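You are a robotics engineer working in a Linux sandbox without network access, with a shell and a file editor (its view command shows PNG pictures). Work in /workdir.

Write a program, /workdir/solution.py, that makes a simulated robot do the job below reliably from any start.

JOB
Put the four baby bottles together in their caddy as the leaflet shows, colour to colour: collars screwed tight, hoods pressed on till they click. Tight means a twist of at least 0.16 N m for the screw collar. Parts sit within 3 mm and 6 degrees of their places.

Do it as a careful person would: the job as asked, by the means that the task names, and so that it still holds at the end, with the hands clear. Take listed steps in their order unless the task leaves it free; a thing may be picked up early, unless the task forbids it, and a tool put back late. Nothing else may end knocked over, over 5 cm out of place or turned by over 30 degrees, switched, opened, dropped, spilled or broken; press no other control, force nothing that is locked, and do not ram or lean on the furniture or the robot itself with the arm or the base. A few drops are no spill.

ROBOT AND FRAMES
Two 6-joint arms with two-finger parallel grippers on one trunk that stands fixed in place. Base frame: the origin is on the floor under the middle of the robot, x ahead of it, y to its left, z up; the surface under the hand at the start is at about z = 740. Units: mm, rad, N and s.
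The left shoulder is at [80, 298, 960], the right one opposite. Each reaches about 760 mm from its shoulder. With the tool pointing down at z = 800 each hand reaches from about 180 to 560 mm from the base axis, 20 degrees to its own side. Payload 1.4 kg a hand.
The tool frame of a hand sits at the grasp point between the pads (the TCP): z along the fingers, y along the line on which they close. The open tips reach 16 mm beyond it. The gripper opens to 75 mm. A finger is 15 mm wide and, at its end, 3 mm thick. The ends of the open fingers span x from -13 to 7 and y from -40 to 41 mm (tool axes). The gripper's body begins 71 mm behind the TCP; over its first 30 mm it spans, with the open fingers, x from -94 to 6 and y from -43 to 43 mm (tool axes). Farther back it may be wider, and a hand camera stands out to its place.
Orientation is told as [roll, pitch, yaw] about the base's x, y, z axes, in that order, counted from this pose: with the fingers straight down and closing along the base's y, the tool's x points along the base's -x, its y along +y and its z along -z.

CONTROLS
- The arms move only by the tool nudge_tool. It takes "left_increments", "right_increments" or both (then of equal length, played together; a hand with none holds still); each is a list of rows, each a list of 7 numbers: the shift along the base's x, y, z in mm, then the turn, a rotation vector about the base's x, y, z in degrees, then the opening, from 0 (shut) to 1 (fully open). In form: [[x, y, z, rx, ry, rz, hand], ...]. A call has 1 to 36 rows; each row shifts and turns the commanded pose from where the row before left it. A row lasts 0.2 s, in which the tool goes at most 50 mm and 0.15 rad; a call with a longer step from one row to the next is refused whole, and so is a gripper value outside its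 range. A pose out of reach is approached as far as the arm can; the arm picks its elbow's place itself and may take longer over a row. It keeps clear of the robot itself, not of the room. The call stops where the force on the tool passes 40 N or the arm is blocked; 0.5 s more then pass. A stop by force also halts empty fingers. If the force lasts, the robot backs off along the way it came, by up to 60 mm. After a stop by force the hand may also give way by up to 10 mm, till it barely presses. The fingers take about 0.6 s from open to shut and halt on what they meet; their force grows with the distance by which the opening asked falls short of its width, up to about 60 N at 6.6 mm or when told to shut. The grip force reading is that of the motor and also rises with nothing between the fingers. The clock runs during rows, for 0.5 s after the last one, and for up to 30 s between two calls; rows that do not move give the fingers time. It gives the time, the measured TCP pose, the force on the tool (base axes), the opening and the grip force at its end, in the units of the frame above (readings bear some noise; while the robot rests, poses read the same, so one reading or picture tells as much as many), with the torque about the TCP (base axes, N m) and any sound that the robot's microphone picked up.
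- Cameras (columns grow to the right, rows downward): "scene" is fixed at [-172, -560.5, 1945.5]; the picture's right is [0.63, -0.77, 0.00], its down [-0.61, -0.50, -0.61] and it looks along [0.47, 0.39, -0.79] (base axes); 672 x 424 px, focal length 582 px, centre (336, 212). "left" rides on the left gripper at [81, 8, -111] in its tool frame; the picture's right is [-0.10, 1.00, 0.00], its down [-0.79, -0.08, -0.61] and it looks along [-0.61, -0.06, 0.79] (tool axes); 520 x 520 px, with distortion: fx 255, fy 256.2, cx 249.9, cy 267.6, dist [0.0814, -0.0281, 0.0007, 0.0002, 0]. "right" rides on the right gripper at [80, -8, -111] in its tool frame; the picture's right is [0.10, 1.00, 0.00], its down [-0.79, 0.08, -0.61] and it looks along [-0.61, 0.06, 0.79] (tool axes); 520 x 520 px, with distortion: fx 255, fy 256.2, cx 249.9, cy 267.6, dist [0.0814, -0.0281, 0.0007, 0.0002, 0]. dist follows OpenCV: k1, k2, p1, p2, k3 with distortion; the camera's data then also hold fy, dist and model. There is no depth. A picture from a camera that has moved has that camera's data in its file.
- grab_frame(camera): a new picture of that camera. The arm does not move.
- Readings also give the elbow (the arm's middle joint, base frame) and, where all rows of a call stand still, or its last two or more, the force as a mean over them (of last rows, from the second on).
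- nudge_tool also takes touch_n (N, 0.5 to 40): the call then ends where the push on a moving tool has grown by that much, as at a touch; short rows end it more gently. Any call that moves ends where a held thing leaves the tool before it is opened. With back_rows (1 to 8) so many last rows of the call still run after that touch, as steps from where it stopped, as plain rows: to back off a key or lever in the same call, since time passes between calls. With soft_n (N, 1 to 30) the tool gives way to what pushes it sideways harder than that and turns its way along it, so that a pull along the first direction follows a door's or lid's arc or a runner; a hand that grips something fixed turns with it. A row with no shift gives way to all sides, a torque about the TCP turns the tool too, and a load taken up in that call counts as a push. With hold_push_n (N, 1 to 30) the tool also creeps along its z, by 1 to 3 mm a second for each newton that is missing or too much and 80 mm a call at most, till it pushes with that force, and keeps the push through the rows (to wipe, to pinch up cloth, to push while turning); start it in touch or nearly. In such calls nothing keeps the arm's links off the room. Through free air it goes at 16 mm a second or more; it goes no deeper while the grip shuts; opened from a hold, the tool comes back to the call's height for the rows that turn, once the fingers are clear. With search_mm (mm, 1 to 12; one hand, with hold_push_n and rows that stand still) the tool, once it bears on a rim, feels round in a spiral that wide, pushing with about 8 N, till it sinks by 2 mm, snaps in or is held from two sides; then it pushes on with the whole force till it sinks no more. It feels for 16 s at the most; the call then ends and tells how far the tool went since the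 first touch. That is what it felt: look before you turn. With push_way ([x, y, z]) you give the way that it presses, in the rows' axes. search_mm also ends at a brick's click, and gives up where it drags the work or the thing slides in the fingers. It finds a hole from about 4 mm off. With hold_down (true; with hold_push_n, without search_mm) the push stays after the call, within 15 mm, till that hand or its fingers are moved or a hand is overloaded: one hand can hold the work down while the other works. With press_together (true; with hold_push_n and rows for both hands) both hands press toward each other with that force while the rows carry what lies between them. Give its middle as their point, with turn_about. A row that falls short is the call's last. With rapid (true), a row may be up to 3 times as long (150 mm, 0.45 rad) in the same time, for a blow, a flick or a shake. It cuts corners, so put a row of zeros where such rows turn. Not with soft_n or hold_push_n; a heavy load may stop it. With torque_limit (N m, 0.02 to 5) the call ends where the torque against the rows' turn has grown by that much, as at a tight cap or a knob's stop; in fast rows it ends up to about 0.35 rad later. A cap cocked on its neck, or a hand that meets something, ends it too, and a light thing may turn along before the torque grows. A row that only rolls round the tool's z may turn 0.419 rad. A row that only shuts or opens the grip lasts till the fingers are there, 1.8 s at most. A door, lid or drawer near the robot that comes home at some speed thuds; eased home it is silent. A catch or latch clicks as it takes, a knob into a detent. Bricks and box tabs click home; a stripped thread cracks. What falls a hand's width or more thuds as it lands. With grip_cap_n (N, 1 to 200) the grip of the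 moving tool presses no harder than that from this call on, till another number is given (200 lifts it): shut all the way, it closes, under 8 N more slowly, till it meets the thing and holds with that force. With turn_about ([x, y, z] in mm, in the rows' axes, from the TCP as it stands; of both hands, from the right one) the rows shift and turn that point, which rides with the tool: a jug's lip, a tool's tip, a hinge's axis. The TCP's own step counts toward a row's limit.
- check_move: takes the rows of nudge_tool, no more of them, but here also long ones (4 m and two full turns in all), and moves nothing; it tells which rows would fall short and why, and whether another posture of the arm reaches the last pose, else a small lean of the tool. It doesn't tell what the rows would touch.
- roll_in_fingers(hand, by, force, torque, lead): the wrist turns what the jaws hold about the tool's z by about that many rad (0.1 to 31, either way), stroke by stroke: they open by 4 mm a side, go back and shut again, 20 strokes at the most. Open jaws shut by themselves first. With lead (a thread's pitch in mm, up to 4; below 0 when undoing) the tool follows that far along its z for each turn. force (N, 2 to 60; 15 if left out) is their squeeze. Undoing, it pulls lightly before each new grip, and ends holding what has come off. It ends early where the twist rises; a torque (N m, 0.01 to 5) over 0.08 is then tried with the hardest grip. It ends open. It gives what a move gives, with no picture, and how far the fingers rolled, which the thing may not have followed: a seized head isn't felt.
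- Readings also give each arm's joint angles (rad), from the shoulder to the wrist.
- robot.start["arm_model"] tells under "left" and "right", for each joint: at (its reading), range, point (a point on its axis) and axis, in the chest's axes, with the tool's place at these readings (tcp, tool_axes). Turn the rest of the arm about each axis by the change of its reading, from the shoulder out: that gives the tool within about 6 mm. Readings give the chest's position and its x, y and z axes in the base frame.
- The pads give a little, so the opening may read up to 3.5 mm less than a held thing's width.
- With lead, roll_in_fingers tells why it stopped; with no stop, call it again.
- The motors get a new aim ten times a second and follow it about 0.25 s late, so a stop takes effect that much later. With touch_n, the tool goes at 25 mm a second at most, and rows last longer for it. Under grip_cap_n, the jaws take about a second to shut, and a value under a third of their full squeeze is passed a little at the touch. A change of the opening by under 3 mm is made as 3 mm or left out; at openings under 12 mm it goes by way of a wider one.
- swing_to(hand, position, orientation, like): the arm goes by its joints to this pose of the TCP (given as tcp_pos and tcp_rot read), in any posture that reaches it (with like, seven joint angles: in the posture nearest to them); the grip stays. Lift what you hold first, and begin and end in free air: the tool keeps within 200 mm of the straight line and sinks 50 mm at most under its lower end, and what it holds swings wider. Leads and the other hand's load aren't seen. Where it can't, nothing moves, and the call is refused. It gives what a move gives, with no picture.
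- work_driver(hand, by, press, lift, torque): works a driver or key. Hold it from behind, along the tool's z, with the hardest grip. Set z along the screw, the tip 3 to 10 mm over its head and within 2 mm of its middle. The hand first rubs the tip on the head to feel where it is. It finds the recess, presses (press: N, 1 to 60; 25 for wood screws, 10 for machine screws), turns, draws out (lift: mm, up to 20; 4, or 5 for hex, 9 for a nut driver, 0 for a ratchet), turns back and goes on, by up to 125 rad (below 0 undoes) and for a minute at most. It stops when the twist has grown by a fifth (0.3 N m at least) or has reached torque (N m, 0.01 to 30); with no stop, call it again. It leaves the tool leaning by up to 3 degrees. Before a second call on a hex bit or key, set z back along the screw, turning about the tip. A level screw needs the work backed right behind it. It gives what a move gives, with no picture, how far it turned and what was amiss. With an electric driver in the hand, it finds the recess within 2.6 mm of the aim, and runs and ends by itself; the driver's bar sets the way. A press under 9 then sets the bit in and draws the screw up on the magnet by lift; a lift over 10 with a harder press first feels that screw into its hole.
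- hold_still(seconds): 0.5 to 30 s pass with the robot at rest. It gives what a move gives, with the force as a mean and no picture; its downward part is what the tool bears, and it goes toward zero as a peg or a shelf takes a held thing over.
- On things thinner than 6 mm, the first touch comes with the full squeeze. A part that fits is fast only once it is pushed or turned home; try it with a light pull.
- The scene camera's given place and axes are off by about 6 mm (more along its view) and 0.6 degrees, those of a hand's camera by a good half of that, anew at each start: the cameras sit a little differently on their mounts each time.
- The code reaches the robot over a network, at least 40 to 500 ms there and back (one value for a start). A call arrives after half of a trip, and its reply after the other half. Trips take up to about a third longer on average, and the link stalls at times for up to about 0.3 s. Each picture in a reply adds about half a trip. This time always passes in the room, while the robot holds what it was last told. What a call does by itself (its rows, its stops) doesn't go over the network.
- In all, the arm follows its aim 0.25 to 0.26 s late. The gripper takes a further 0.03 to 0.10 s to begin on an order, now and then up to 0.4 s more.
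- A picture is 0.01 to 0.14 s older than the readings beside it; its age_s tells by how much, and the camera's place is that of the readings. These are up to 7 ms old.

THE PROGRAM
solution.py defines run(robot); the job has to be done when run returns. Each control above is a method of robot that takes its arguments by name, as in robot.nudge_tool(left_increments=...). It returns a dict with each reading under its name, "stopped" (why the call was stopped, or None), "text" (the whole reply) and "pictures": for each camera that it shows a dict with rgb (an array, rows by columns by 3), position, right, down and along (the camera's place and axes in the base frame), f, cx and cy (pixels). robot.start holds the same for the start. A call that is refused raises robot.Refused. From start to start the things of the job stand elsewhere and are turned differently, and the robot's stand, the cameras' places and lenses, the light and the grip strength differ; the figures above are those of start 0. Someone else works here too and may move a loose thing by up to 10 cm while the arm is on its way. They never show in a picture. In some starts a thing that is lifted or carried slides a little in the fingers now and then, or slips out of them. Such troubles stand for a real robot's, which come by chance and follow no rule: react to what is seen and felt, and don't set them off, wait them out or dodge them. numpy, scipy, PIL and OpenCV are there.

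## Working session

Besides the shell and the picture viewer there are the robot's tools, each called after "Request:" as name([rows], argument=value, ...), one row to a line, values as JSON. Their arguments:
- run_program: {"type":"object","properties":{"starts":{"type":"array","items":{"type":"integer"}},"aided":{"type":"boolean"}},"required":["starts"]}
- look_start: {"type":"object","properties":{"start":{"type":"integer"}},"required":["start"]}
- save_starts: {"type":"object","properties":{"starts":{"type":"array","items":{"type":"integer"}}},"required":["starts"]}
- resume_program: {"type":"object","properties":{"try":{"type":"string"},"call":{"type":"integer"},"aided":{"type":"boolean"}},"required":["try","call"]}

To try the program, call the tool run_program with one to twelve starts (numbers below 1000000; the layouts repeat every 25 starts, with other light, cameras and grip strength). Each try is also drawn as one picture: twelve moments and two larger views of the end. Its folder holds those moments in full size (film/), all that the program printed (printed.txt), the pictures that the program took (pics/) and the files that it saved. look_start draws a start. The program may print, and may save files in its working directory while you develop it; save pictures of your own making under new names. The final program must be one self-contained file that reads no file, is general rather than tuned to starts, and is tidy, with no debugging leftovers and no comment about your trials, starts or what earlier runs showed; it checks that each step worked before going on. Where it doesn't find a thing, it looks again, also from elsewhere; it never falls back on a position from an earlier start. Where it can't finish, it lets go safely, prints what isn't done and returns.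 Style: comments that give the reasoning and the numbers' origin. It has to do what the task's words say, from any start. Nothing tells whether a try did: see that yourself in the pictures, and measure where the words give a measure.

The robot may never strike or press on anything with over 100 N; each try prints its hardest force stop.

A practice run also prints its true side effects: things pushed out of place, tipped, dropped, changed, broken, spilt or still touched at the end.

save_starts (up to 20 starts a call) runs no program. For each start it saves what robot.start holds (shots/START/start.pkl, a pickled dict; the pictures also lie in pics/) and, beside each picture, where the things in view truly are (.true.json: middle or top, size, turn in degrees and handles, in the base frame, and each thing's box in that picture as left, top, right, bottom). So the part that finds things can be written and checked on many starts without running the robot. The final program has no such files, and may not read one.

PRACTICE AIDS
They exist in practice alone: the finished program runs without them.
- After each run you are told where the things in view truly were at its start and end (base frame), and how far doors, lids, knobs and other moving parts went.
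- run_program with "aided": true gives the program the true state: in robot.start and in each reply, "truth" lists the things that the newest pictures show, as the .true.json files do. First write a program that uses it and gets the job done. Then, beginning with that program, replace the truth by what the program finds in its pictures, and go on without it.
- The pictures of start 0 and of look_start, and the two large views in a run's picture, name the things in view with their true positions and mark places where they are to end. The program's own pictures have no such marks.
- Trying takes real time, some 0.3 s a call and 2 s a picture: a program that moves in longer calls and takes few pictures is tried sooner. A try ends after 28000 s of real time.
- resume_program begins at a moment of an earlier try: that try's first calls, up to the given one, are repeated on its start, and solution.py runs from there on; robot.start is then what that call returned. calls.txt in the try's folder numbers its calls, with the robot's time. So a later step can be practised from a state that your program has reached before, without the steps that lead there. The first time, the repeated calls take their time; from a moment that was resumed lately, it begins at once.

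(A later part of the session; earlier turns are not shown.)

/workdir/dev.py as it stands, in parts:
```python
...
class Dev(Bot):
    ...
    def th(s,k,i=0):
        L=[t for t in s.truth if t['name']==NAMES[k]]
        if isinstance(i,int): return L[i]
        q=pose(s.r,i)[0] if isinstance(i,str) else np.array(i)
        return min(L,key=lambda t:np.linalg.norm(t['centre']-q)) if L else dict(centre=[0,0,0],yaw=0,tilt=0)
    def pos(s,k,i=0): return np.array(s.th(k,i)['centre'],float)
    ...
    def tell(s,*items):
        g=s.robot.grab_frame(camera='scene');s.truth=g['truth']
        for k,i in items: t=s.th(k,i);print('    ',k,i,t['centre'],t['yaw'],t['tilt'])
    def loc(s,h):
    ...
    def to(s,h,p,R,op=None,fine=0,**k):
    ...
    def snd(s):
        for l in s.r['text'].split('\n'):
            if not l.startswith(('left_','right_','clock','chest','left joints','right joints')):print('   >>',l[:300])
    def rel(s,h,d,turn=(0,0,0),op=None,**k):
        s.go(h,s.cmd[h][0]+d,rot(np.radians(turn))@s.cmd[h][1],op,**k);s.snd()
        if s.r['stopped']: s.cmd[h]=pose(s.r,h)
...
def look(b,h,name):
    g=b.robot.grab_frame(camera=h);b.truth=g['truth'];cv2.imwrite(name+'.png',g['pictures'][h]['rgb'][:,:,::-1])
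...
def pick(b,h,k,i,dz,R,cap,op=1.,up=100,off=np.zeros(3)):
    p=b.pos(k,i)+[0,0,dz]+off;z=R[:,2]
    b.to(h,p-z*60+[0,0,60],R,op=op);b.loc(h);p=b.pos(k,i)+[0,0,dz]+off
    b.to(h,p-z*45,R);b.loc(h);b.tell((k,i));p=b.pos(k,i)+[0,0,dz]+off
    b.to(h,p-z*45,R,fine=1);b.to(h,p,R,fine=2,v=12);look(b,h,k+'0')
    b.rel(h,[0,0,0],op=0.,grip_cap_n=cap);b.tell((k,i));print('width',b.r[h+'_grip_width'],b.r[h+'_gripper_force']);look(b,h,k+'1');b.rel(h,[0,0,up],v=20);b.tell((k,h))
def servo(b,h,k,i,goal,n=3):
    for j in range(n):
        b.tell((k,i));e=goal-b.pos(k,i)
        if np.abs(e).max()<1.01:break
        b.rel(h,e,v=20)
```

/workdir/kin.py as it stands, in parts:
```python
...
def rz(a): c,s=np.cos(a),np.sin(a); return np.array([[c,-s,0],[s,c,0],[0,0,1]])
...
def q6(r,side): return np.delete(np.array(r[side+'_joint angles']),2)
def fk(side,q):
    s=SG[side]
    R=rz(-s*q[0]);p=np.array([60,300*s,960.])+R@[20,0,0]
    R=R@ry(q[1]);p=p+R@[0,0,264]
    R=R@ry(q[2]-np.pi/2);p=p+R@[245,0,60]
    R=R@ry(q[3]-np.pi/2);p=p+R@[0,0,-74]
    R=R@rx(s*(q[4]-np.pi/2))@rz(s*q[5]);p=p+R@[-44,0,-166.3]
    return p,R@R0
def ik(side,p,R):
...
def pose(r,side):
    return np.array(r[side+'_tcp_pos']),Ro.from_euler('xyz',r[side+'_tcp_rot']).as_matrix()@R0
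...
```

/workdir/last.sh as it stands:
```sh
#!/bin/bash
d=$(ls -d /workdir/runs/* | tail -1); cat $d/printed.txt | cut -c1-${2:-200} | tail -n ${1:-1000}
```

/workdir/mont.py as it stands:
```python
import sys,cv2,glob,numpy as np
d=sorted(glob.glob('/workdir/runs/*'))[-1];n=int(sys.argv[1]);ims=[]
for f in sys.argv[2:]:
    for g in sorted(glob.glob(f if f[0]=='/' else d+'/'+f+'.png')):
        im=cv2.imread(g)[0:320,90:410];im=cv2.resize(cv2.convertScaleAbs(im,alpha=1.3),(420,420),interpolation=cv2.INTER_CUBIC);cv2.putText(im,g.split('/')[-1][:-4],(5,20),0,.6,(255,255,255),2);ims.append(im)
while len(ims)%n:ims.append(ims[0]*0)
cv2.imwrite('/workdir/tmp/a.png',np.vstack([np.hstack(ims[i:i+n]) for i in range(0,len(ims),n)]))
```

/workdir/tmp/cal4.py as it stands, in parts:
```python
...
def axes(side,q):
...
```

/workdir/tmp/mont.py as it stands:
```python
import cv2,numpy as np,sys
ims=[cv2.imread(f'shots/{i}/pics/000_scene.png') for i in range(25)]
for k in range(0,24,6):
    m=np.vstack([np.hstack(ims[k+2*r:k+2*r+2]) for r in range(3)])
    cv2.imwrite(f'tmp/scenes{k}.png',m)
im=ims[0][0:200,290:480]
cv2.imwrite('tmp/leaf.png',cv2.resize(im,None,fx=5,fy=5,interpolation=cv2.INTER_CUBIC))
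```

```bash
cd /workdir
cat >> dev.py <<'E'
from cal4 import axes
K=np.array([80,80,80,10,10,10.])
def jac(h,q,p):
    A,P=axes(h,q);return np.vstack([np.cross(A,(p-P)/1000).T,A.T])
def ff(h,p,R,N,M=0):
    q=ik(h,p,R);return fk(h,q+jac(h,q,p).T@[0,0,-N,0,0,M]/K)
def path(b,h,poses,**k):
    rows=[]
    for p,R in poses: rows+=b.rows(h,p,R,v=20,w=.1)
    for i in range(0,len(rows),36): b.r=b.robot.nudge_tool(**{h+'_increments':rows[i:i+36]},**k)
    b.snd()
def tau(b,h,key='_force'):
    r=b.r;p,R=pose(r,h);return jac(h,q6(r,h),p).T@np.r_[r[h+key],r[h+'_moment']]
E
cat > solution.py <<'E'
import sys;sys.path.insert(0,'/workdir')
from dev import *
def run(robot):
    b=Dev(robot);h='right';b.quiet=True;b.tell();T=('collar',h);last=[None,0]
    def st(tag):
        b.tell();c=b.th(*T);o=b.th('bottle',0);r=b.r;d=b.th('caddy',0);rel=c['yaw']-o['yaw']
        if last[0] is not None:last[1]+=(rel-last[0]+180)%360-180
        last[0]=rel
        print(tag,c['centre'],c['tilt'],'rel',last[1],'bot',o['yaw'],o['tilt'],'z',r[h+'_tcp_pos'][2],'F',r[h+'_force'],'M',r[h+'_moment'][2],'t6',tau(b,h)[5].round(2),r['stopped'] or '')
    b.rel(h,[0,0,13],op=0.,grip_cap_n=200);st('start')
    p,R=pose(b.r,h);b.cmd[h]=(p,R);a=0
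    for N in (8,14,20,26,32):
        path(b,h,[ff(h,p,rz(a)@R,N)]);st(f'press {N}')
        for i in range(2):
            path(b,h,[ff(h,p,rz(a-.075*j)@R,N) for j in range(1,5)]);a-=.3;st('   turn')
    look(b,h,'s0')
E
```

```text
(no output)
```

Request:
resume_program(try="015_start12", call=267, aided=true)

```text
start 12: the program crashed; ended at 334 s after 0 calls; force stops 0; side effects: db collar teal is still touched; picture: runs/016_start12/film.png
truly, at the start (base frame, mm): bottle caddy middle [482.0, -90.0, 756.0], turned -90.0 degrees; baby bottle middle [360.0, -39.0, 790.0], turned -79.0 degrees; vent tube middle [544.0, -555.0, 753.0], turned -76.0 degrees; teat middle [272.0, -315.0, 760.0], turned -85.0 degrees; baby bottle middle [355.0, 74.0, 790.0], turned -128.0 degrees; vent tube middle [456.0, -559.0, 753.0], turned -66.0 degrees; teat middle [541.0, -379.0, 760.0], turned 64.0 degrees; baby bottle middle [674.0, 293.0, 790.0], turned 121.0 degrees; vent tube middle [341.0, -315.0, 753.0], turned 74.0 degrees; teat middle [398.0, -237.0, 760.0], turned 39.0 degrees; baby bottle middle [402.0, 231.0, 790.0], turned 36.0 degrees; vent tube middle [267.0, -540.0, 753.0], turned -174.0 degrees; teat middle [593.0, -269.0, 760.0], turned 96.0 degrees; screw collar middle [253.0, -389.0, 749.0], turned -17.0 degrees; bottle hood middle [292.0, 360.0, 764.0], turned -180.0 degrees; screw collar middle [261.0, -33.0, 749.0], turned 122.0 degrees
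truly, at the end (base frame, mm): bottle caddy middle [482.0, -90.0, 756.0], turned -90.0 degrees; baby bottle middle [484.0, -130.0, 798.0], turned 10.0 degrees; vent tube middle [544.0, -555.0, 753.0], turned -76.0 degrees; teat middle [272.0, -315.0, 760.0], turned -85.0 degrees; baby bottle middle [355.0, 74.0, 790.0], turned -128.0 degrees; vent tube middle [456.0, -559.0, 753.0], turned -66.0 degrees; teat middle [541.0, -379.0, 760.0], turned 64.0 degrees; baby bottle middle [674.0, 293.0, 790.0], turned 121.0 degrees; teat middle [484.0, -130.0, 868.0], turned 145.0 degrees; baby bottle middle [402.0, 231.0, 790.0], turned 36.0 degrees; vent tube middle [267.0, -540.0, 753.0], turned -174.0 degrees; screw collar middle [484.0, -129.0, 847.0], turned -54.0 degrees; bottle hood middle [292.0, 360.0, 764.0], turned -180.0 degrees; screw collar middle [261.0, -33.0, 749.0], turned 122.0 degrees; bottle hood middle [453.0, 353.0, 764.0], turned -81.0 degrees; screw collar middle [291.0, -237.0, 749.0], turned 111.0 degrees
Traceback (most recent call last):
  File "solution.py", line 2, in <module>
    from dev import *
  File "/workdir/dev.py", line 62, in <module>
    from cal4 import axes
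  File "/workdir/tmp/cal4.py", line 4, in <module>
    out=pickle.load(open('tmp/poses.pkl','rb'))
                    ~~~~^^^^^^^^^^^^^^^^^^^^^^
FileNotFoundError: [Errno 2] No such file or directory: 'tmp/poses.pkl'
```

```bash
cd /workdir && sed -i "s#open('tmp/poses.pkl'#open('/workdir/tmp/poses.pkl'#" tmp/cal4.py
```

```text
(no output)
```

Request:
resume_program(try="015_start12", call=267, aided=true)

```text
start 12: the program ran to its end; ended at 369 s after 34 calls; force stops 0; side effects: db collar teal is still touched; picture: runs/017_start12/film.png
truly, at the start (base frame, mm): bottle caddy middle [482.0, -90.0, 756.0], turned -90.0 degrees; baby bottle middle [360.0, -39.0, 790.0], turned -79.0 degrees; vent tube middle [544.0, -555.0, 753.0], turned -76.0 degrees; teat middle [272.0, -315.0, 760.0], turned -85.0 degrees; baby bottle middle [355.0, 74.0, 790.0], turned -128.0 degrees; vent tube middle [456.0, -559.0, 753.0], turned -66.0 degrees; teat middle [541.0, -379.0, 760.0], turned 64.0 degrees; baby bottle middle [674.0, 293.0, 790.0], turned 121.0 degrees; vent tube middle [341.0, -315.0, 753.0], turned 74.0 degrees; teat middle [398.0, -237.0, 760.0], turned 39.0 degrees; baby bottle middle [402.0, 231.0, 790.0], turned 36.0 degrees; vent tube middle [267.0, -540.0, 753.0], turned -174.0 degrees; teat middle [593.0, -269.0, 760.0], turned 96.0 degrees; screw collar middle [253.0, -389.0, 749.0], turned -17.0 degrees; bottle hood middle [292.0, 360.0, 764.0], turned -180.0 degrees; screw collar middle [261.0, -33.0, 749.0], turned 122.0 degrees
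truly, at the end (base frame, mm): bottle caddy middle [482.0, -90.0, 756.0], turned -90.0 degrees; baby bottle middle [481.0, -130.0, 798.0], turned -140.0 degrees; vent tube middle [544.0, -555.0, 753.0], turned -76.0 degrees; teat middle [272.0, -315.0, 760.0], turned -85.0 degrees; baby bottle middle [355.0, 74.0, 790.0], turned -128.0 degrees; vent tube middle [456.0, -559.0, 753.0], turned -66.0 degrees; teat middle [541.0, -379.0, 760.0], turned 64.0 degrees; baby bottle middle [674.0, 293.0, 790.0], turned 121.0 degrees; vent tube middle [321.0, -350.0, 753.0], turned -151.0 degrees; teat middle [481.0, -129.0, 868.0], turned -5.0 degrees; baby bottle middle [402.0, 231.0, 790.0], turned 36.0 degrees; vent tube middle [267.0, -540.0, 753.0], turned -174.0 degrees; teat middle [593.0, -269.0, 760.0], turned 96.0 degrees; screw collar middle [481.0, -130.0, 846.0], turned 136.0 degrees; bottle hood middle [292.0, 360.0, 764.0], turned -180.0 degrees; screw collar middle [261.0, -33.0, 749.0], turned 122.0 degrees
start [485.0, -129.0, 847.0] 1 rel 0 bot 10.0 1 z 852.0 F [-2.5, -1.2, 0.2] M -0.01 t6 0.13 
press 8 [485.0, -129.0, 847.0] 1 rel 0.0 bot 10.0 1 z 850.9 F [4.9, 2.2, 6.2] M 0.0 t6 -0.23 
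   turn [483.0, -128.0, 847.0] 1 rel -2.0 bot -4.0 1 z 850.9 F [1.5, 1.0, 5.6] M 0.08 t6 -0.14 
   turn [483.0, -129.0, 847.0] 1 rel -2.0 bot -21.0 1 z 850.8 F [-3.5, -2.3, 5.4] M 0.08 t6 0.02 
press 14 [483.0, -129.0, 847.0] 1 rel -3.0 bot -21.0 1 z 849.7 F [-8.0, -4.1, 11.4] M 0.14 t6 0.12 
   turn [482.0, -129.0, 846.0] 0 rel -6.0 bot -34.0 0 z 850.0 F [5.5, 1.5, 13.9] M 0.15 t6 -0.3 
   turn [482.0, -129.0, 846.0] 0 rel -7.0 bot -51.0 0 z 849.2 F [-8.7, -4.1, 10.0] M 0.14 t6 -0.08 
press 20 [482.0, -129.0, 846.0] 0 rel -7.0 bot -51.0 0 z 848.6 F [-2.5, -1.8, 17.1] M 0.11 t6 -0.12 
   turn [481.0, -129.0, 846.0] 0 rel -9.0 bot -65.0 0 z 848.7 F [1.9, 0.4, 18.6] M 0.19 t6 -0.22 
   turn [480.0, -130.0, 846.0] 0 rel -11.0 bot -80.0 0 z 848.4 F [2.1, 1.1, 18.6] M 0.12 t6 -0.1 
press 26 [480.0, -131.0, 846.0] 0 rel -11.0 bot -81.0 0 z 847.4 F [2.0, 0.3, 24.1] M 0.08 t6 -0.1 
   turn [481.0, -130.0, 846.0] 1 rel -15.0 bot -93.0 0 z 846.9 F [0.4, 0.2, 24.0] M 0.13 t6 -0.15 
   turn [481.0, -129.0, 846.0] 1 rel -16.0 bot -109.0 1 z 846.1 F [2.9, -0.3, 24.4] M 0.24 t6 -0.23 
press 32 [481.0, -130.0, 846.0] 0 rel -17.0 bot -109.0 0 z 843.9 F [0.9, -1.6, 30.2] M 0.11 t6 -0.2 
   turn [481.0, -129.0, 846.0] 1 rel -18.0 bot -125.0 1 z 844.2 F [2.3, -0.5, 28.5] M 0.31 t6 -0.31 
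   turn [481.0, -130.0, 846.0] 0 rel -21.0 bot -139.0 0 z 840.4 F [0.8, -0.6, 27.6] M 0.19 t6 -0.22
```

```bash
cd /workdir
cat > solution.py <<'E'
import sys;sys.path.insert(0,'/workdir')
from dev import *
def run(robot):
    b=Dev(robot);h='right';b.quiet=True;b.tell();T=('collar',h);last=[None,0]
    def st(tag):
        b.tell();c=b.th(*T);o=b.th('bottle',0);r=b.r;d=b.th('caddy',0);rel=c['yaw']-o['yaw']
        if last[0] is not None:last[1]+=(rel-last[0]+180)%360-180
        last[0]=rel
        print(tag,c['centre'],c['tilt'],'rel',last[1],'bot',o['yaw'],'z',r[h+'_tcp_pos'][2],'F',r[h+'_force'],'M',r[h+'_moment'][2],'w',r[h+'_grip_width'],r[h+'_gripper_force'],(r['stopped'] or '')[:60])
    b.rel(h,[0,0,13]);b.rel(h,[0,0,0],op=.85);b.rel(h,[0,0,14],[0,0,-60]);b.rel(h,[0,0,0],op=0.,grip_cap_n=200);st('upper')
    p,R=pose(b.r,h);b.cmd[h]=(p,R)
    path(b,h,[ff(h,p,R,30)]);st('press');path(b,h,[ff(h,p,rz(-.1*j)@R,30) for j in range(1,7)]);st('turn');path(b,h,[ff(h,p,rz(-.55)@R,0)]);st('rest')
    for lim in (.12,.16,.2,.24,.28,.33):
        b.rel(h,[0,0,0],op=.85);p=np.array([485.5,-128,858]);R=ori(50,0)
        b.r=robot.swing_to(hand=h,position=list(p),orientation=list(Ro.from_matrix(R@R0).as_euler('xyz')));b.cmd[h]=(p,R)
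        b.rel(h,[0,0,0],op=0.);p,R=pose(b.r,h);b.cmd[h]=(p,R)
        path(b,h,[ff(h,p,R,32)]);st('press')
        path(b,h,[ff(h,p,rz(-.05*j)@R,32) for j in range(1,17)],torque_limit=lim);st(f'  lim {lim}');print('      turned',np.degrees(rv(pose(b.r,h)[1]@R.T))[2].round(1))
        p1,R1=pose(b.r,h);b.cmd[h]=ff(h,p,R1,32);path(b,h,[ff(h,p,R1,0)]);st('rest')
    look(b,h,'s0')
E
```

```text
(no output)
```

Request:
resume_program(try="015_start12", call=267, aided=true)

```text
start 12: the program crashed; ended at 376 s after 28 calls; force stops 0; side effects: db caddy is still touched; picture: runs/018_start12/film.png
truly, at the start (base frame, mm): bottle caddy middle [482.0, -90.0, 756.0], turned -90.0 degrees; baby bottle middle [360.0, -39.0, 790.0], turned -79.0 degrees; vent tube middle [544.0, -555.0, 753.0], turned -76.0 degrees; teat middle [272.0, -315.0, 760.0], turned -85.0 degrees; baby bottle middle [355.0, 74.0, 790.0], turned -128.0 degrees; vent tube middle [456.0, -559.0, 753.0], turned -66.0 degrees; teat middle [541.0, -379.0, 760.0], turned 64.0 degrees; baby bottle middle [674.0, 293.0, 790.0], turned 121.0 degrees; vent tube middle [341.0, -315.0, 753.0], turned 74.0 degrees; teat middle [398.0, -237.0, 760.0], turned 39.0 degrees; baby bottle middle [402.0, 231.0, 790.0], turned 36.0 degrees; vent tube middle [267.0, -540.0, 753.0], turned -174.0 degrees; teat middle [593.0, -269.0, 760.0], turned 96.0 degrees; screw collar middle [253.0, -389.0, 749.0], turned -17.0 degrees; bottle hood middle [292.0, 360.0, 764.0], turned -180.0 degrees; screw collar middle [261.0, -33.0, 749.0], turned 122.0 degrees
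truly, at the end (base frame, mm): bottle caddy middle [482.0, -90.0, 756.0], turned -90.0 degrees; baby bottle middle [404.0, -119.0, 782.0], turned 136.0 degrees; vent tube middle [544.0, -555.0, 753.0], turned -76.0 degrees; teat middle [272.0, -315.0, 760.0], turned -85.0 degrees; baby bottle middle [355.0, 74.0, 790.0], turned -128.0 degrees; vent tube middle [456.0, -559.0, 753.0], turned -66.0 degrees; teat middle [541.0, -379.0, 760.0], turned 64.0 degrees; baby bottle middle [674.0, 293.0, 790.0], turned 121.0 degrees; teat middle [342.0, -92.0, 757.0], turned 41.0 degrees; baby bottle middle [402.0, 231.0, 790.0], turned 36.0 degrees; vent tube middle [267.0, -540.0, 753.0], turned -174.0 degrees; teat middle [593.0, -269.0, 760.0], turned 96.0 degrees; screw collar middle [362.0, -101.0, 766.0], turned -119.0 degrees; bottle hood middle [292.0, 360.0, 764.0], turned -180.0 degrees; screw collar middle [261.0, -33.0, 749.0], turned 122.0 degrees; bottle hood middle [453.0, 353.0, 764.0], turned -81.0 degrees
upper [481.0, -129.0, 847.0] 1 rel 0 bot 11.0 z 867.0 F [1.8, 1.3, 1.5] M 0.02 w 47.5 50.0 
press [482.0, -129.0, 846.0] 0 rel 0.0 bot 11.0 z 860.3 F [-1.5, -1.3, 28.8] M -0.01 w 47.5 49.5 
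turn [481.0, -130.0, 846.0] 1 rel -18.0 bot -4.0 z 860.7 F [-1.2, -2.7, 26.4] M 0.33 w 47.5 49.6 
rest [481.0, -131.0, 847.0] 0 rel -18.0 bot -3.0 z 865.7 F [-6.7, -3.6, -0.5] M -0.05 w 47.5 49.5 
press [483.0, -131.0, 846.0] 0 rel -18.0 bot -3.0 z 848.6 F [-4.1, -1.5, 28.0] M -0.03 w 52.1 50.0 
   >> stopped in row 3 (right hand): the torque grew by the amount asked; the commanded pose is now the measured one
  lim 0.12 [482.0, -132.0, 847.0] 1 rel -18.0 bot -4.0 z 855.3 F [8.1, 3.7, 4.7] M 0.0 w 52.1 50.3 stopped in row 3 (right hand): the torque grew by the amount
      turned -0.9
   >> right hand out of reach, approached as far as the arm can: row 6 (row 6: joint 4 at its end (1 is at the shoulder); short by 18.0 mm and 0.017 rad)
rest [496.0, -133.0, 913.0] 5 rel -18.0 bot -4.0 z 921.5 F [2.5, 0.4, -1.4] M 0.0 w 52.1 49.8 
press [363.0, -101.0, 766.0] 110 rel -192.0 bot 136.0 z 765.8 F [-10.6, -4.6, 2.4] M -0.05 w 0.0 33.7 
  lim 0.16 [362.0, -101.0, 766.0] 110 rel -191.0 bot 136.0 z 765.8 F [-10.0, -3.1, 2.1] M 0.07 w 0.0 33.6 
      turned -45.0
Traceback (most recent call last):
  File "solution.py", line 19, in run
    p1,R1=pose(b.r,h);b.cmd[h]=ff(h,p,R1,32);path(b,h,[ff(h,p,R1,0)]);st('rest')
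                               ~~^^^^^^^^^^^
  File "/workdir/dev.py", line 67, in ff
    q=ik(h,p,R);return fk(h,q+jac(h,q,p).T@[0,0,-N,0,0,M]/K)
                              ~~~^^^^^^^
  File "/workdir/dev.py", line 65, in jac
    A,P=axes(h,q);return np.vstack([np.cross(A,(p-P)/1000).T,A.T])
        ~~~~^^^^^
  File "/workdir/tmp/cal4.py", line 8, in axes
    R=rz(-s*q[0]);p=p+R@[20,0,0];A.append(R[:,1]);P.append(p)
            ~^^^
TypeError: 'NoneType' object is not subscriptable
```

```bash
cd /workdir && ./last.sh 100 200 | head -14
```

```text
upper [481.0, -129.0, 847.0] 1 rel 0 bot 11.0 z 867.0 F [1.8, 1.3, 1.5] M 0.02 w 47.5 50.0 
press [482.0, -129.0, 846.0] 0 rel 0.0 bot 11.0 z 860.3 F [-1.5, -1.3, 28.8] M -0.01 w 47.5 49.5 
turn [481.0, -130.0, 846.0] 1 rel -18.0 bot -4.0 z 860.7 F [-1.2, -2.7, 26.4] M 0.33 w 47.5 49.6 
rest [481.0, -131.0, 847.0] 0 rel -18.0 bot -3.0 z 865.7 F [-6.7, -3.6, -0.5] M -0.05 w 47.5 49.5 
press [483.0, -131.0, 846.0] 0 rel -18.0 bot -3.0 z 848.6 F [-4.1, -1.5, 28.0] M -0.03 w 52.1 50.0 
   >> stopped in row 3 (right hand): the torque grew by the amount asked; the commanded pose is now the measured one
  lim 0.12 [482.0, -132.0, 847.0] 1 rel -18.0 bot -4.0 z 855.3 F [8.1, 3.7, 4.7] M 0.0 w 52.1 50.3 stopped in row 3 (right hand): the torque grew by the amount
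      turned -0.9
   >> right hand out of reach, approached as far as the arm can: row 6 (row 6: joint 4 at its end (1 is at the shoulder); short by 18.0 mm and 0.017 rad)
rest [496.0, -133.0, 913.0] 5 rel -18.0 bot -4.0 z 921.5 F [2.5, 0.4, -1.4] M 0.0 w 52.1 49.8 
press [363.0, -101.0, 766.0] 110 rel -192.0 bot 136.0 z 765.8 F [-10.6, -4.6, 2.4] M -0.05 w 0.0 33.7 
  lim 0.16 [362.0, -101.0, 766.0] 110 rel -191.0 bot 136.0 z 765.8 F [-10.0, -3.1, 2.1] M 0.07 w 0.0 33.6 
      turned -45.0
Traceback (most recent call last):
```

```bash
cd /workdir
cat > solution.py <<'E'
import sys;sys.path.insert(0,'/workdir')
from dev import *
def run(robot):
    b=Dev(robot);h='right';b.quiet=True;b.tell();T=('collar',h);last=[None,0];b.snd=lambda:0
    def st(tag):
        b.tell();c=b.th(*T);o=b.th('bottle',0);r=b.r;d=b.th('caddy',0);rel=c['yaw']-o['yaw']
        if last[0] is not None:last[1]+=(rel-last[0]+180)%360-180
        last[0]=rel
        print(tag,c['centre'],c['tilt'],'rel',last[1],'bot',o['yaw'],'z',r[h+'_tcp_pos'][2],'F',r[h+'_force'],'M',r[h+'_moment'][2],'w',r[h+'_grip_width'],(r['stopped'] or '')[:17])
    b.rel(h,[0,0,13]);b.rel(h,[0,0,0],op=.85);b.rel(h,[0,0,14],[0,0,-60]);b.rel(h,[0,0,0],op=0.,grip_cap_n=200);st('upper')
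    p=pose(b.r,h)[0]
    for N,lim in ((30,.16),(30,.2),(30,.24),(30,.28),(30,.33),(30,.4),(20,.16),(20,.2),(20,.24),(12,.1),(12,.16)):
        b.rel(h,[0,0,0],op=.85);R=ori(40,0);b.go(h,p,R)
        b.rel(h,[0,0,0],op=0.);R=pose(b.r,h)[1]
        path(b,h,[ff(h,p,R,N)])
        path(b,h,[ff(h,p,rz(-.05*j)@R,N) for j in range(1,15)],torque_limit=lim);st(f'N {N} lim {lim}')
        if b.r['stopped']:b.cmd[h]=pose(b.r,h)
        else:path(b,h,[ff(h,p,rz(-.68)@R,0)])
    look(b,h,'s0')
E
```

```text
(no output)
```

Request:
resume_program(try="015_start12", call=267, aided=true)

```text
start 12: the program ran to its end; ended at 489 s after 79 calls; force stops 0; side effects: db collar teal is still touched; picture: runs/019_start12/film.png
truly, at the start (base frame, mm): bottle caddy middle [482.0, -90.0, 756.0], turned -90.0 degrees; baby bottle middle [360.0, -39.0, 790.0], turned -79.0 degrees; vent tube middle [544.0, -555.0, 753.0], turned -76.0 degrees; teat middle [272.0, -315.0, 760.0], turned -85.0 degrees; baby bottle middle [355.0, 74.0, 790.0], turned -128.0 degrees; vent tube middle [456.0, -559.0, 753.0], turned -66.0 degrees; teat middle [541.0, -379.0, 760.0], turned 64.0 degrees; baby bottle middle [674.0, 293.0, 790.0], turned 121.0 degrees; vent tube middle [341.0, -315.0, 753.0], turned 74.0 degrees; teat middle [398.0, -237.0, 760.0], turned 39.0 degrees; baby bottle middle [402.0, 231.0, 790.0], turned 36.0 degrees; vent tube middle [267.0, -540.0, 753.0], turned -174.0 degrees; teat middle [593.0, -269.0, 760.0], turned 96.0 degrees; screw collar middle [253.0, -389.0, 749.0], turned -17.0 degrees; bottle hood middle [292.0, 360.0, 764.0], turned -180.0 degrees; screw collar middle [261.0, -33.0, 749.0], turned 122.0 degrees
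truly, at the end (base frame, mm): bottle caddy middle [481.0, -90.0, 756.0], turned -90.0 degrees; baby bottle middle [480.0, -130.0, 798.0], turned 87.0 degrees; vent tube middle [544.0, -555.0, 753.0], turned -76.0 degrees; teat middle [272.0, -315.0, 760.0], turned -85.0 degrees; baby bottle middle [355.0, 74.0, 790.0], turned -128.0 degrees; vent tube middle [456.0, -559.0, 753.0], turned -66.0 degrees; teat middle [541.0, -379.0, 760.0], turned 64.0 degrees; baby bottle middle [674.0, 293.0, 790.0], turned 121.0 degrees; teat middle [479.0, -129.0, 868.0], turned -141.0 degrees; baby bottle middle [402.0, 231.0, 790.0], turned 36.0 degrees; vent tube middle [267.0, -540.0, 753.0], turned -174.0 degrees; teat middle [593.0, -269.0, 760.0], turned 96.0 degrees; screw collar middle [480.0, -129.0, 847.0], turned 3.0 degrees; bottle hood middle [292.0, 360.0, 764.0], turned -180.0 degrees; screw collar middle [261.0, -33.0, 749.0], turned 122.0 degrees; bottle hood middle [453.0, 353.0, 764.0], turned -81.0 degrees
upper [481.0, -129.0, 847.0] 1 rel 0 bot 11.0 z 867.0 F [1.8, 1.3, 1.5] M 0.02 w 47.5 
N 30 lim 0.16 [481.0, -130.0, 847.0] 1 rel -7.0 bot 11.0 z 851.3 F [4.5, 1.7, 1.3] M 0.02 w 48.8 stopped in row 5 
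N 30 lim 0.2 [482.0, -130.0, 847.0] 1 rel -12.0 bot 10.0 z 857.8 F [3.8, 2.1, 0.5] M 0.01 w 52.8 stopped in row 4 
N 30 lim 0.24 [481.0, -131.0, 847.0] 1 rel -16.0 bot 1.0 z 858.8 F [5.4, 1.9, 3.5] M 0.05 w 52.1 stopped in row 7 
N 30 lim 0.28 [480.0, -131.0, 846.0] 0 rel -16.0 bot -33.0 z 845.6 F [2.9, -0.5, 24.1] M 0.26 w 50.2 
N 30 lim 0.33 [480.0, -131.0, 846.0] 0 rel -19.0 bot -69.0 z 854.0 F [-0.7, -0.1, 26.8] M 0.21 w 52.8 
N 30 lim 0.4 [480.0, -130.0, 846.0] 0 rel -20.0 bot -108.0 z 851.7 F [1.1, -0.4, 27.1] M 0.31 w 52.1 
N 20 lim 0.16 [480.0, -130.0, 846.0] 0 rel -20.0 bot -125.0 z 858.3 F [3.4, 1.0, 0.2] M -0.02 w 52.8 stopped in row 7 
N 20 lim 0.2 [480.0, -131.0, 847.0] 1 rel -20.0 bot -155.0 z 860.6 F [9.3, 3.2, 3.9] M 0.0 w 52.5 stopped in row 12
N 20 lim 0.24 [479.0, -129.0, 846.0] 1 rel -20.0 bot 166.0 z 857.6 F [-1.6, -1.1, 17.8] M 0.2 w 52.5 
N 12 lim 0.1 [480.0, -130.0, 846.0] 0 rel -20.0 bot 127.0 z 858.8 F [7.9, 3.0, 11.4] M 0.16 w 52.1 
N 12 lim 0.16 [480.0, -129.0, 847.0] 1 rel -20.0 bot 88.0 z 859.2 F [2.1, -0.5, 10.8] M 0.12 w 53.1
```

```bash
cd /workdir
tail -1 runs/019_start12/calls.txt
cat > solution.py <<'E'
import sys;sys.path.insert(0,'/workdir')
from dev import *
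def run(robot):
    b=Dev(robot);h='right';b.quiet=True;b.tell();c=b.pos('bottle',0)
    b.rel(h,[0,0,0],op=1.);b.rel(h,[-30,-20,70]);b.go(h,[330,-400,980],ori(-20,10))
    h='left';b.go(h,[330,360,950],ori(10,10));b.loc(h)
    pick(b,h,'hood',[292,360,764],-3,ori(10,40),40,up=190);T=('hood',h);look(b,h,'hood1')
    b.to(h,c+[0,0,150],ori(-45,40));b.loc(h);servo(b,h,*T,c+[0,0,122]);look(b,h,'hood2');servo(b,h,*T,c+[0,0,90]);look(b,h,'hood3');b.quiet=False
    for j in range(4): b.rel(h,[0,0,-4],v=4);b.tell(T)
    look(b,h,'hood4');p,R=pose(b.r,h);b.cmd[h]=(p,R)
    for N in(5,10,15,20,25,30):
        path(b,h,[ff(h,p,R,N)]);b.tell(T,('bottle',0));print(N,b.r[h+'_force'],b.r[h+'_tcp_pos'])
    look(b,h,'hood5');path(b,h,[ff(h,p-[0,0,3],R,0)]);b.rel(h,[0,0,0],op=1.);b.rel(h,[-30,30,40]);b.tell(T,('bottle',0),('caddy',0));look(b,h,'hood6')
E
```

```text
346 488.8 s grab_frame
```

Request:
resume_program(try="019_start12", call=346, aided=true)

```text
start 12: the program ran to its end; ended at 561 s after 66 calls; force stops 0; side effects: none; picture: runs/020_start12/film.png
truly, at the start (base frame, mm): bottle caddy middle [482.0, -90.0, 756.0], turned -90.0 degrees; baby bottle middle [360.0, -39.0, 790.0], turned -79.0 degrees; vent tube middle [544.0, -555.0, 753.0], turned -76.0 degrees; teat middle [272.0, -315.0, 760.0], turned -85.0 degrees; baby bottle middle [355.0, 74.0, 790.0], turned -128.0 degrees; vent tube middle [456.0, -559.0, 753.0], turned -66.0 degrees; teat middle [541.0, -379.0, 760.0], turned 64.0 degrees; baby bottle middle [674.0, 293.0, 790.0], turned 121.0 degrees; vent tube middle [341.0, -315.0, 753.0], turned 74.0 degrees; teat middle [398.0, -237.0, 760.0], turned 39.0 degrees; baby bottle middle [402.0, 231.0, 790.0],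 turned 36.0 degrees; vent tube middle [267.0, -540.0, 753.0], turned -174.0 degrees; teat middle [593.0, -269.0, 760.0], turned 96.0 degrees; screw collar middle [253.0, -389.0, 749.0], turned -17.0 degrees; bottle hood middle [292.0, 360.0, 764.0], turned -180.0 degrees; screw collar middle [261.0, -33.0, 749.0], turned 122.0 degrees
truly, at the end (base frame, mm): bottle caddy middle [481.0, -90.0, 756.0], turned -90.0 degrees; baby bottle middle [481.0, -131.0, 798.0], turned 86.0 degrees; vent tube middle [544.0, -555.0, 753.0], turned -76.0 degrees; teat middle [272.0, -315.0, 760.0], turned -85.0 degrees; vent tube middle [456.0, -559.0, 753.0], turned -66.0 degrees; teat middle [541.0, -379.0, 760.0], turned 64.0 degrees; baby bottle middle [674.0, 293.0, 790.0], turned 121.0 degrees; vent tube middle [321.0, -350.0, 753.0], turned -151.0 degrees; teat middle [482.0, -132.0, 868.0], turned -145.0 degrees; baby bottle middle [402.0, 231.0, 790.0], turned 36.0 degrees; vent tube middle [267.0, -540.0, 753.0], turned -174.0 degrees; teat middle [593.0, -269.0, 760.0], turned 96.0 degrees; screw collar middle [481.0, -131.0, 846.0], turned 2.0 degrees; bottle hood middle [292.0, 360.0, 764.0], turned -180.0 degrees; screw collar middle [261.0, -33.0, 749.0], turned 122.0 degrees; bottle hood middle [528.0, -171.0, 777.0], turned 177.0 degrees
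-180.0 0
   >> left hand out of reach, approached as far as the arm can: row 1 (row 1: the arm is stretched; short by 19.0 mm and 0.0 rad)
     hood left [292.0, 360.0, 764.0] -180.0 0
   >> left hand out of reach, approached as far as the arm can: row 1 (row 1: the arm is stretched; short by 21.0 mm and 0.0 rad)
     hood left [487.0, -145.0, 926.0] -132.0 4
 l cmd [ 1236. -2087.  1405.] err [-752.9 1958.4 -520.7] [-0.5  0.4  1. ] F [2.6, -2.5, 1.4] [0.03, 0.01, 0.02] w 49.8 47.5 
     hood left [292.0, 360.0, 764.0] -180.0 0
 l cmd [ 1236. -2087.  1401.] err [-751.6 1956.4 -517.3] [-0.9 -0.2  1.1] F [-3.7, 4.2, 0.2] [-0.02, -0.06, 0.03] w 49.8 47.2 
     hood left [292.0, 360.0, 764.0] -180.0 0
 l cmd [ 1236. -2087.  1397.] err [-750.4 1956.3 -512.8] [-1.2 -0.4  1.1] F [1.8, -1.2, 2.0] [0.03, -0.02, 0.04] w 49.8 47.3 
     hood left [292.0, 360.0, 764.0] -180.0 0
 l cmd [ 1236. -2087.  1393.] err [-749.1 1956.3 -509. ] [-1.4 -0.7  1.2] F [-0.2, 0.2, 2.7] [0.02, 0.02, 0.05] w 49.8 47.1 
     hood left [292.0, 360.0, 764.0] -180.0 0
     hood left [292.0, 360.0, 764.0] -180.0 0
     bottle 0 [483.0, -131.0, 798.0] 85.0 1
5 [-8.1, 6.3, 5.5] [486.8, -128.4, 881.7]
     hood left [292.0, 360.0, 764.0] -180.0 0
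     bottle 0 [484.0, -131.0, 799.0] 85.0 2
10 [2.7, -2.7, 12.2] [487.4, -128.6, 880.6]
   >> stops so far: 1
   >> stopped in row 2 (left hand): the arm was blocked; the commanded pose is now the measured one
     hood left [292.0, 360.0, 764.0] -180.0 0
     bottle 0 [482.0, -132.0, 798.0] 84.0 0
15 [0.8, -0.5, -1.2] [493.5, -133.9, 886.9]
   >> stops so far: 1
     hood left [292.0, 360.0, 764.0] -180.0 0
     bottle 0 [479.0, -129.0, 799.0] 85.0 2
20 [9.2, -8.0, 2.1] [484.6, -126.8, 878.6]
   >> stops so far: 1
     hood left [292.0, 360.0, 764.0] -180.0 0
     bottle 0 [478.0, -127.0, 800.0] 86.0 6
25 [4.2, -3.8, 5.8] [480.1, -119.2, 878.3]
   >> stops so far: 1
     hood left [292.0, 360.0, 764.0] -180.0 0
     bottle 0 [477.0, -125.0, 801.0] 85.0 10
30 [7.9, -6.0, 8.9] [474.3, -112.7, 877.6]
   >> stops so far: 1
 l cmd [ 487. -131.  881.] err [ 52.  -47.3  93.6] [-13.1 -14.6  -0.1] F [-0.3, 0.3, 0.8] [0.04, -0.02, -0.02] w 74.9 0.0 
   >> heard: thud
   >> stops so far: 1
 l cmd [ 457. -101.  921.] err [ 55.9 -49.2  91.8] [-13.4 -14.9   0. ] F [8.6, -8.2, 2.9] [0.08, 0.03, 0.03] w 74.9 0.1 
   >> stops so far: 1
     hood left [528.0, -171.0, 777.0] 177.0 137
     bottle 0 [481.0, -131.0, 798.0] 86.0 0
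     caddy 0 [481.0, -90.0, 756.0] -90.0 0
```

```bash
cd /workdir && python3 mont.py 3 'hood[1-6]'
```

```text
(no output)
```

View /workdir/tmp/a.png

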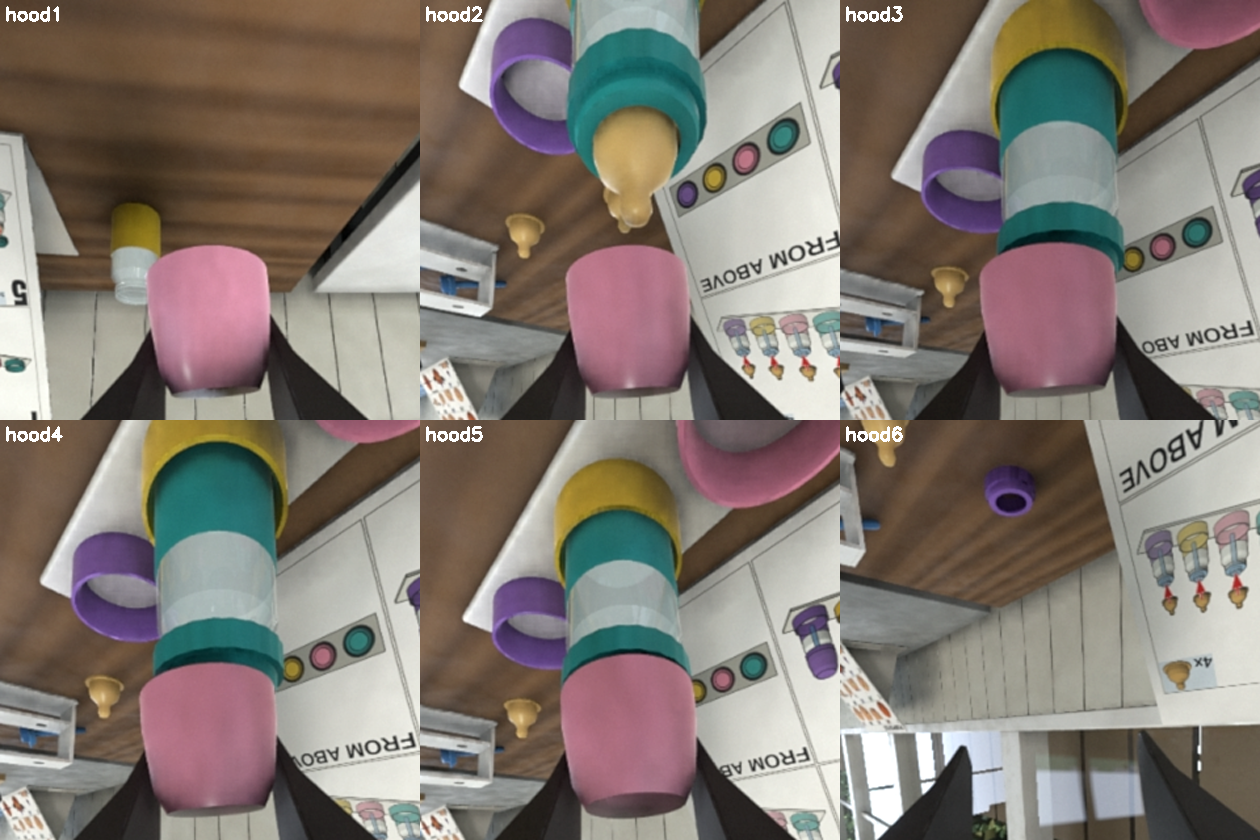

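```bash
cd /workdir && cat > solution.py <<'E'
import sys;sys.path.insert(0,'/workdir')
from dev import *
def run(robot):
    b=Dev(robot);h='right';b.quiet=True;b.snd=lambda:0
    def start(p,R):
        p=np.array(p,float);b.r=robot.swing_to(hand=h,position=list(p+[0,0,70]),orientation=list(Ro.from_matrix(R@R0).as_euler('xyz')));b.cmd[h]=(p+[0,0,70],R)
        b.go(h,p,R,op=0.,v=15);p,R=pose(b.r,h);return p,R
    def rep(tag):
        p,R=pose(b.r,h);pc,Rc=b.cmd[h];q=ik(h,pc,Rc)
        print(tag,'dp',np.linalg.norm(pc-p).round(0),'rot',np.linalg.norm(rv(Rc@R.T)).round(2),'dq',(q-q6(b.r,h)).round(2),'F',b.r[h+'_force'],b.r['clock'],(b.r['stopped'] or '')[:70])
    def end(p,R):
        if b.r['stopped']:b.cmd[h]=pose(b.r,h)
        b.go(h,p+[0,0,60],R)
    b.go(h,[450,-290,930],ori(0,0),op=0.)
    for x,t,Ns in((510,0,(24,28,31,34,37)),(620,22,(14,17,20,23,26)),(660,40,(8,10,12,14,16,18,20))):
        p,R=start([x,-280,750],ori(0,t))
        for N in Ns:
            path(b,h,[ff(h,p,R,N-j) for j in(3,2,1,0)]);rep(f'{x} {N}')
            if b.r['stopped']:break
        end(p,R)
    p,R=start([660,-280,750],ori(0,40))
    for d in(60,80,100,120,140,160):
        b.go(h,p-[0,0,d],R,v=10);rep(f'z {d}')
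        if b.r['stopped']:break
    end(p,R)
    p,R=start([620,-280,750],ori(0,22))
    for i in range(3):
        b.r=robot.nudge_tool(right_increments=[[0,0,0,0,0,0,0]]*15,hold_push_n=25,push_way=[0,0,-1]);print(b.r[h+'_force'],b.r[h+'_tcp_pos'],b.r['clock'],b.r['stopped'],[l for l in b.r['text'].split('\n') if not l.startswith(('left','right_','clock','chest','right joints'))])
E
```

```text
(no output)
```

Request:
run_program(starts=[0], aided=true)

```text
start 0: the program ran to its end; ended at 56 s after 35 calls; force stops 0; side effects: none; picture: runs/021_start0/film.png
truly, at the start (base frame, mm): bottle caddy middle [560.0, 132.0, 756.0], turned -91.0 degrees; baby bottle middle [493.0, 352.0, 790.0], turned -177.0 degrees; vent tube middle [548.0, -385.0, 753.0], turned 68.0 degrees; teat middle [330.0, -35.0, 760.0], turned 8.0 degrees; baby bottle middle [453.0, 242.0, 790.0], turned 150.0 degrees; vent tube middle [647.0, -384.0, 753.0], turned 136.0 degrees; teat middle [472.0, -18.0, 760.0], turned 119.0 degrees; baby bottle middle [623.0, 359.0, 790.0], turned -49.0 degrees; vent tube middle [582.0, -199.0, 753.0], turned -107.0 degrees; teat middle [661.0, -4.0, 760.0], turned 149.0 degrees; baby bottle middle [752.0, 442.0, 790.0], turned 114.0 degrees; vent tube middle [400.0, -384.0, 753.0], turned 55.0 degrees; teat middle [658.0, -142.0, 760.0], turned 13.0 degrees; screw collar middle [385.0, -123.0, 749.0], turned -92.0 degrees; bottle hood middle [432.0, 532.0, 764.0], turned -18.0 degrees; screw collar middle [466.0, -132.0, 749.0], turned -92.0 degrees
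truly, at the end (base frame, mm): bottle caddy middle [560.0, 132.0, 756.0], turned -91.0 degrees; baby bottle middle [493.0, 352.0, 790.0], turned -177.0 degrees; vent tube middle [548.0, -398.0, 753.0], turned 88.0 degrees; teat middle [330.0, -35.0, 760.0], turned 8.0 degrees; baby bottle middle [453.0, 242.0, 790.0], turned 150.0 degrees; vent tube middle [651.0, -398.0, 753.0], turned 122.0 degrees; teat middle [472.0, -18.0, 760.0], turned 119.0 degrees; baby bottle middle [623.0, 359.0, 790.0], turned -49.0 degrees; vent tube middle [582.0, -199.0, 753.0], turned -107.0 degrees; teat middle [661.0, -4.0, 760.0], turned 149.0 degrees; baby bottle middle [752.0, 442.0, 790.0], turned 114.0 degrees; vent tube middle [400.0, -384.0, 753.0], turned 55.0 degrees; teat middle [658.0, -142.0, 760.0], turned 13.0 degrees; screw collar middle [385.0, -123.0, 749.0], turned -92.0 degrees; bottle hood middle [432.0, 532.0, 764.0], turned -18.0 degrees; screw collar middle [466.0, -132.0, 749.0], turned -92.0 degrees
510 24 dp 73.0 rot 0.09 dq [-0.    0.12  0.06 -0.09  0.    0.  ] F [2.0, 0.2, 23.5] 6.2 
510 28 dp 85.0 rot 0.11 dq [-0.    0.14  0.07 -0.1   0.01 -0.  ] F [-0.1, 0.5, 25.3] 7.5 
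510 31 dp 93.0 rot 0.12 dq [ 0.    0.16  0.07 -0.11  0.01 -0.  ] F [0.0, 1.1, 28.9] 8.9 
510 34 dp 99.0 rot 0.12 dq [-0.    0.17  0.07 -0.12  0.01 -0.  ] F [0.1, -0.8, 30.1] 10.3 
510 37 dp 118.0 rot 0.13 dq [-0.    0.2   0.09 -0.17  0.01 -0.  ] F [1.1, 0.2, 3.3] 12.3 stopped in row 4 (right hand): the arm was blocked (hand on something 
620 14 dp 82.0 rot 0.21 dq [ 0.    0.09  0.05  0.07  0.   -0.  ] F [-7.3, -0.4, 13.2] 17.8 
620 17 dp 98.0 rot 0.25 dq [-0.    0.11  0.06  0.08  0.   -0.  ] F [-7.3, -1.4, 16.1] 19.2 
620 20 dp 115.0 rot 0.3 dq [0.   0.13 0.07 0.1  0.   0.  ] F [-0.1, -0.1, 17.5] 20.6 
620 23 dp 132.0 rot 0.34 dq [0.   0.15 0.08 0.11 0.   0.  ] F [-3.8, 0.2, 22.0] 22.0 
620 26 dp 145.0 rot 0.39 dq [0.   0.18 0.07 0.14 0.   0.  ] F [3.5, -0.3, 24.4] 23.4 
660 8 dp 69.0 rot 0.18 dq [-0.    0.06  0.03  0.09 -0.    0.02] F [6.9, 1.4, 7.3] 29.6 
660 10 dp 86.0 rot 0.23 dq [-0.    0.07  0.04  0.12 -0.01  0.02] F [5.9, 2.1, 9.2] 30.9 
660 12 dp 102.0 rot 0.27 dq [-0.    0.09  0.05  0.13 -0.01  0.02] F [4.0, 0.8, 11.3] 32.3 
660 14 dp 129.0 rot 0.36 dq [-0.    0.11  0.05  0.2  -0.03  0.03] F [-0.2, -0.1, 0.1] 34.3 stopped in row 4 (right hand): the arm was blocked (hand on something 
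z 60 dp 76.0 rot 0.16 dq [-0.    0.08  0.03  0.05 -0.02  0.01] F [0.0, 0.5, 11.0] 39.4 
z 80 dp 104.0 rot 0.23 dq [-0.    0.1   0.04  0.08 -0.02  0.02] F [-5.6, -0.6, 15.3] 40.4 
z 100 dp 144.0 rot 0.33 dq [-0.    0.12  0.06  0.14 -0.04  0.03] F [-1.5, 0.5, 0.0] 41.9 stopped in row 2 (right hand): the arm was blocked (hand on something 
[-13.9, -0.4, 22.9] [622.1, -279.9, 754.5] 49.2 None ['stops so far: 3']
[-12.9, 0.1, 25.9] [622.1, -279.8, 753.8] 52.8 None ['stops so far: 3']
[-14.1, 0.0, 26.1] [622.1, -279.7, 753.6] 56.3 None ['stops so far: 3']
```

```bash
cd /workdir && ./last.sh 100 200 | head -12
```

```text
510 24 dp 73.0 rot 0.09 dq [-0.    0.12  0.06 -0.09  0.    0.  ] F [2.0, 0.2, 23.5] 6.2 
510 28 dp 85.0 rot 0.11 dq [-0.    0.14  0.07 -0.1   0.01 -0.  ] F [-0.1, 0.5, 25.3] 7.5 
510 31 dp 93.0 rot 0.12 dq [ 0.    0.16  0.07 -0.11  0.01 -0.  ] F [0.0, 1.1, 28.9] 8.9 
510 34 dp 99.0 rot 0.12 dq [-0.    0.17  0.07 -0.12  0.01 -0.  ] F [0.1, -0.8, 30.1] 10.3 
510 37 dp 118.0 rot 0.13 dq [-0.    0.2   0.09 -0.17  0.01 -0.  ] F [1.1, 0.2, 3.3] 12.3 stopped in row 4 (right hand): the arm was blocked (hand on something 
620 14 dp 82.0 rot 0.21 dq [ 0.    0.09  0.05  0.07  0.   -0.  ] F [-7.3, -0.4, 13.2] 17.8 
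620 17 dp 98.0 rot 0.25 dq [-0.    0.11  0.06  0.08  0.   -0.  ] F [-7.3, -1.4, 16.1] 19.2 
620 20 dp 115.0 rot 0.3 dq [0.   0.13 0.07 0.1  0.   0.  ] F [-0.1, -0.1, 17.5] 20.6 
620 23 dp 132.0 rot 0.34 dq [0.   0.15 0.08 0.11 0.   0.  ] F [-3.8, 0.2, 22.0] 22.0 
620 26 dp 145.0 rot 0.39 dq [0.   0.18 0.07 0.14 0.   0.  ] F [3.5, -0.3, 24.4] 23.4 
660 8 dp 69.0 rot 0.18 dq [-0.    0.06  0.03  0.09 -0.    0.02] F [6.9, 1.4, 7.3] 29.6 
660 10 dp 86.0 rot 0.23 dq [-0.    0.07  0.04  0.12 -0.01  0.02] F [5.9, 2.1, 9.2] 30.9 
```

```bash
cd /workdir && grep -h -i block runs/021_start0/*.txt runs/020_start12/*.txt | cut -c1-400; cat runs/021_start0/calls.txt | tr '\n' ';'
```

```text
510 37 dp 118.0 rot 0.13 dq [-0.    0.2   0.09 -0.17  0.01 -0.  ] F [1.1, 0.2, 3.3] 12.3 stopped in row 4 (right hand): the arm was blocked (hand on something 
660 14 dp 129.0 rot 0.36 dq [-0.    0.11  0.05  0.2  -0.03  0.03] F [-0.2, -0.1, 0.1] 34.3 stopped in row 4 (right hand): the arm was blocked (hand on something 
z 100 dp 144.0 rot 0.33 dq [-0.    0.12  0.06  0.14 -0.04  0.03] F [-1.5, 0.5, 0.0] 41.9 stopped in row 2 (right hand): the arm was blocked (hand on something 
   >> stopped in row 2 (left hand): the arm was blocked; the commanded pose is now the measured one
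1 1.8 s nudge_tool;2 2.8 s swing_to;3 4.4 s nudge_tool;4 6.2 s nudge_tool;5 7.5 s nudge_tool;6 8.9 s nudge_tool;7 10.3 s nudge_tool;8 12.3 s nudge_tool;9 13.3 s nudge_tool;10 14.2 s swing_to;11 15.8 s nudge_tool;12 17.8 s nudge_tool;13 19.2 s nudge_tool;14 20.6 s nudge_tool;15 22.0 s nudge_tool;16 23.4 s nudge_tool;17 25.3 s nudge_tool;18 26.4 s swing_to;19 28.0 s nudge_tool;20 29.6 s nudge_tool;21 30.9 s nudge_tool;22 32.3 s nudge_tool;23 34.3 s nudge_tool;24 35.3 s nudge_tool;25 36.3 s swing_to;26 37.8 s nudge_tool;27 39.4 s nudge_tool;28 40.4 s nudge_tool;29 41.9 s nudge_tool;30 43.0 s nudge_tool;31 44.1 s swing_to;32 45.6 s nudge_tool;33 49.2 s nudge_tool;34 52.8 s nudge_tool;35 56.3 s nudge_tool;
```

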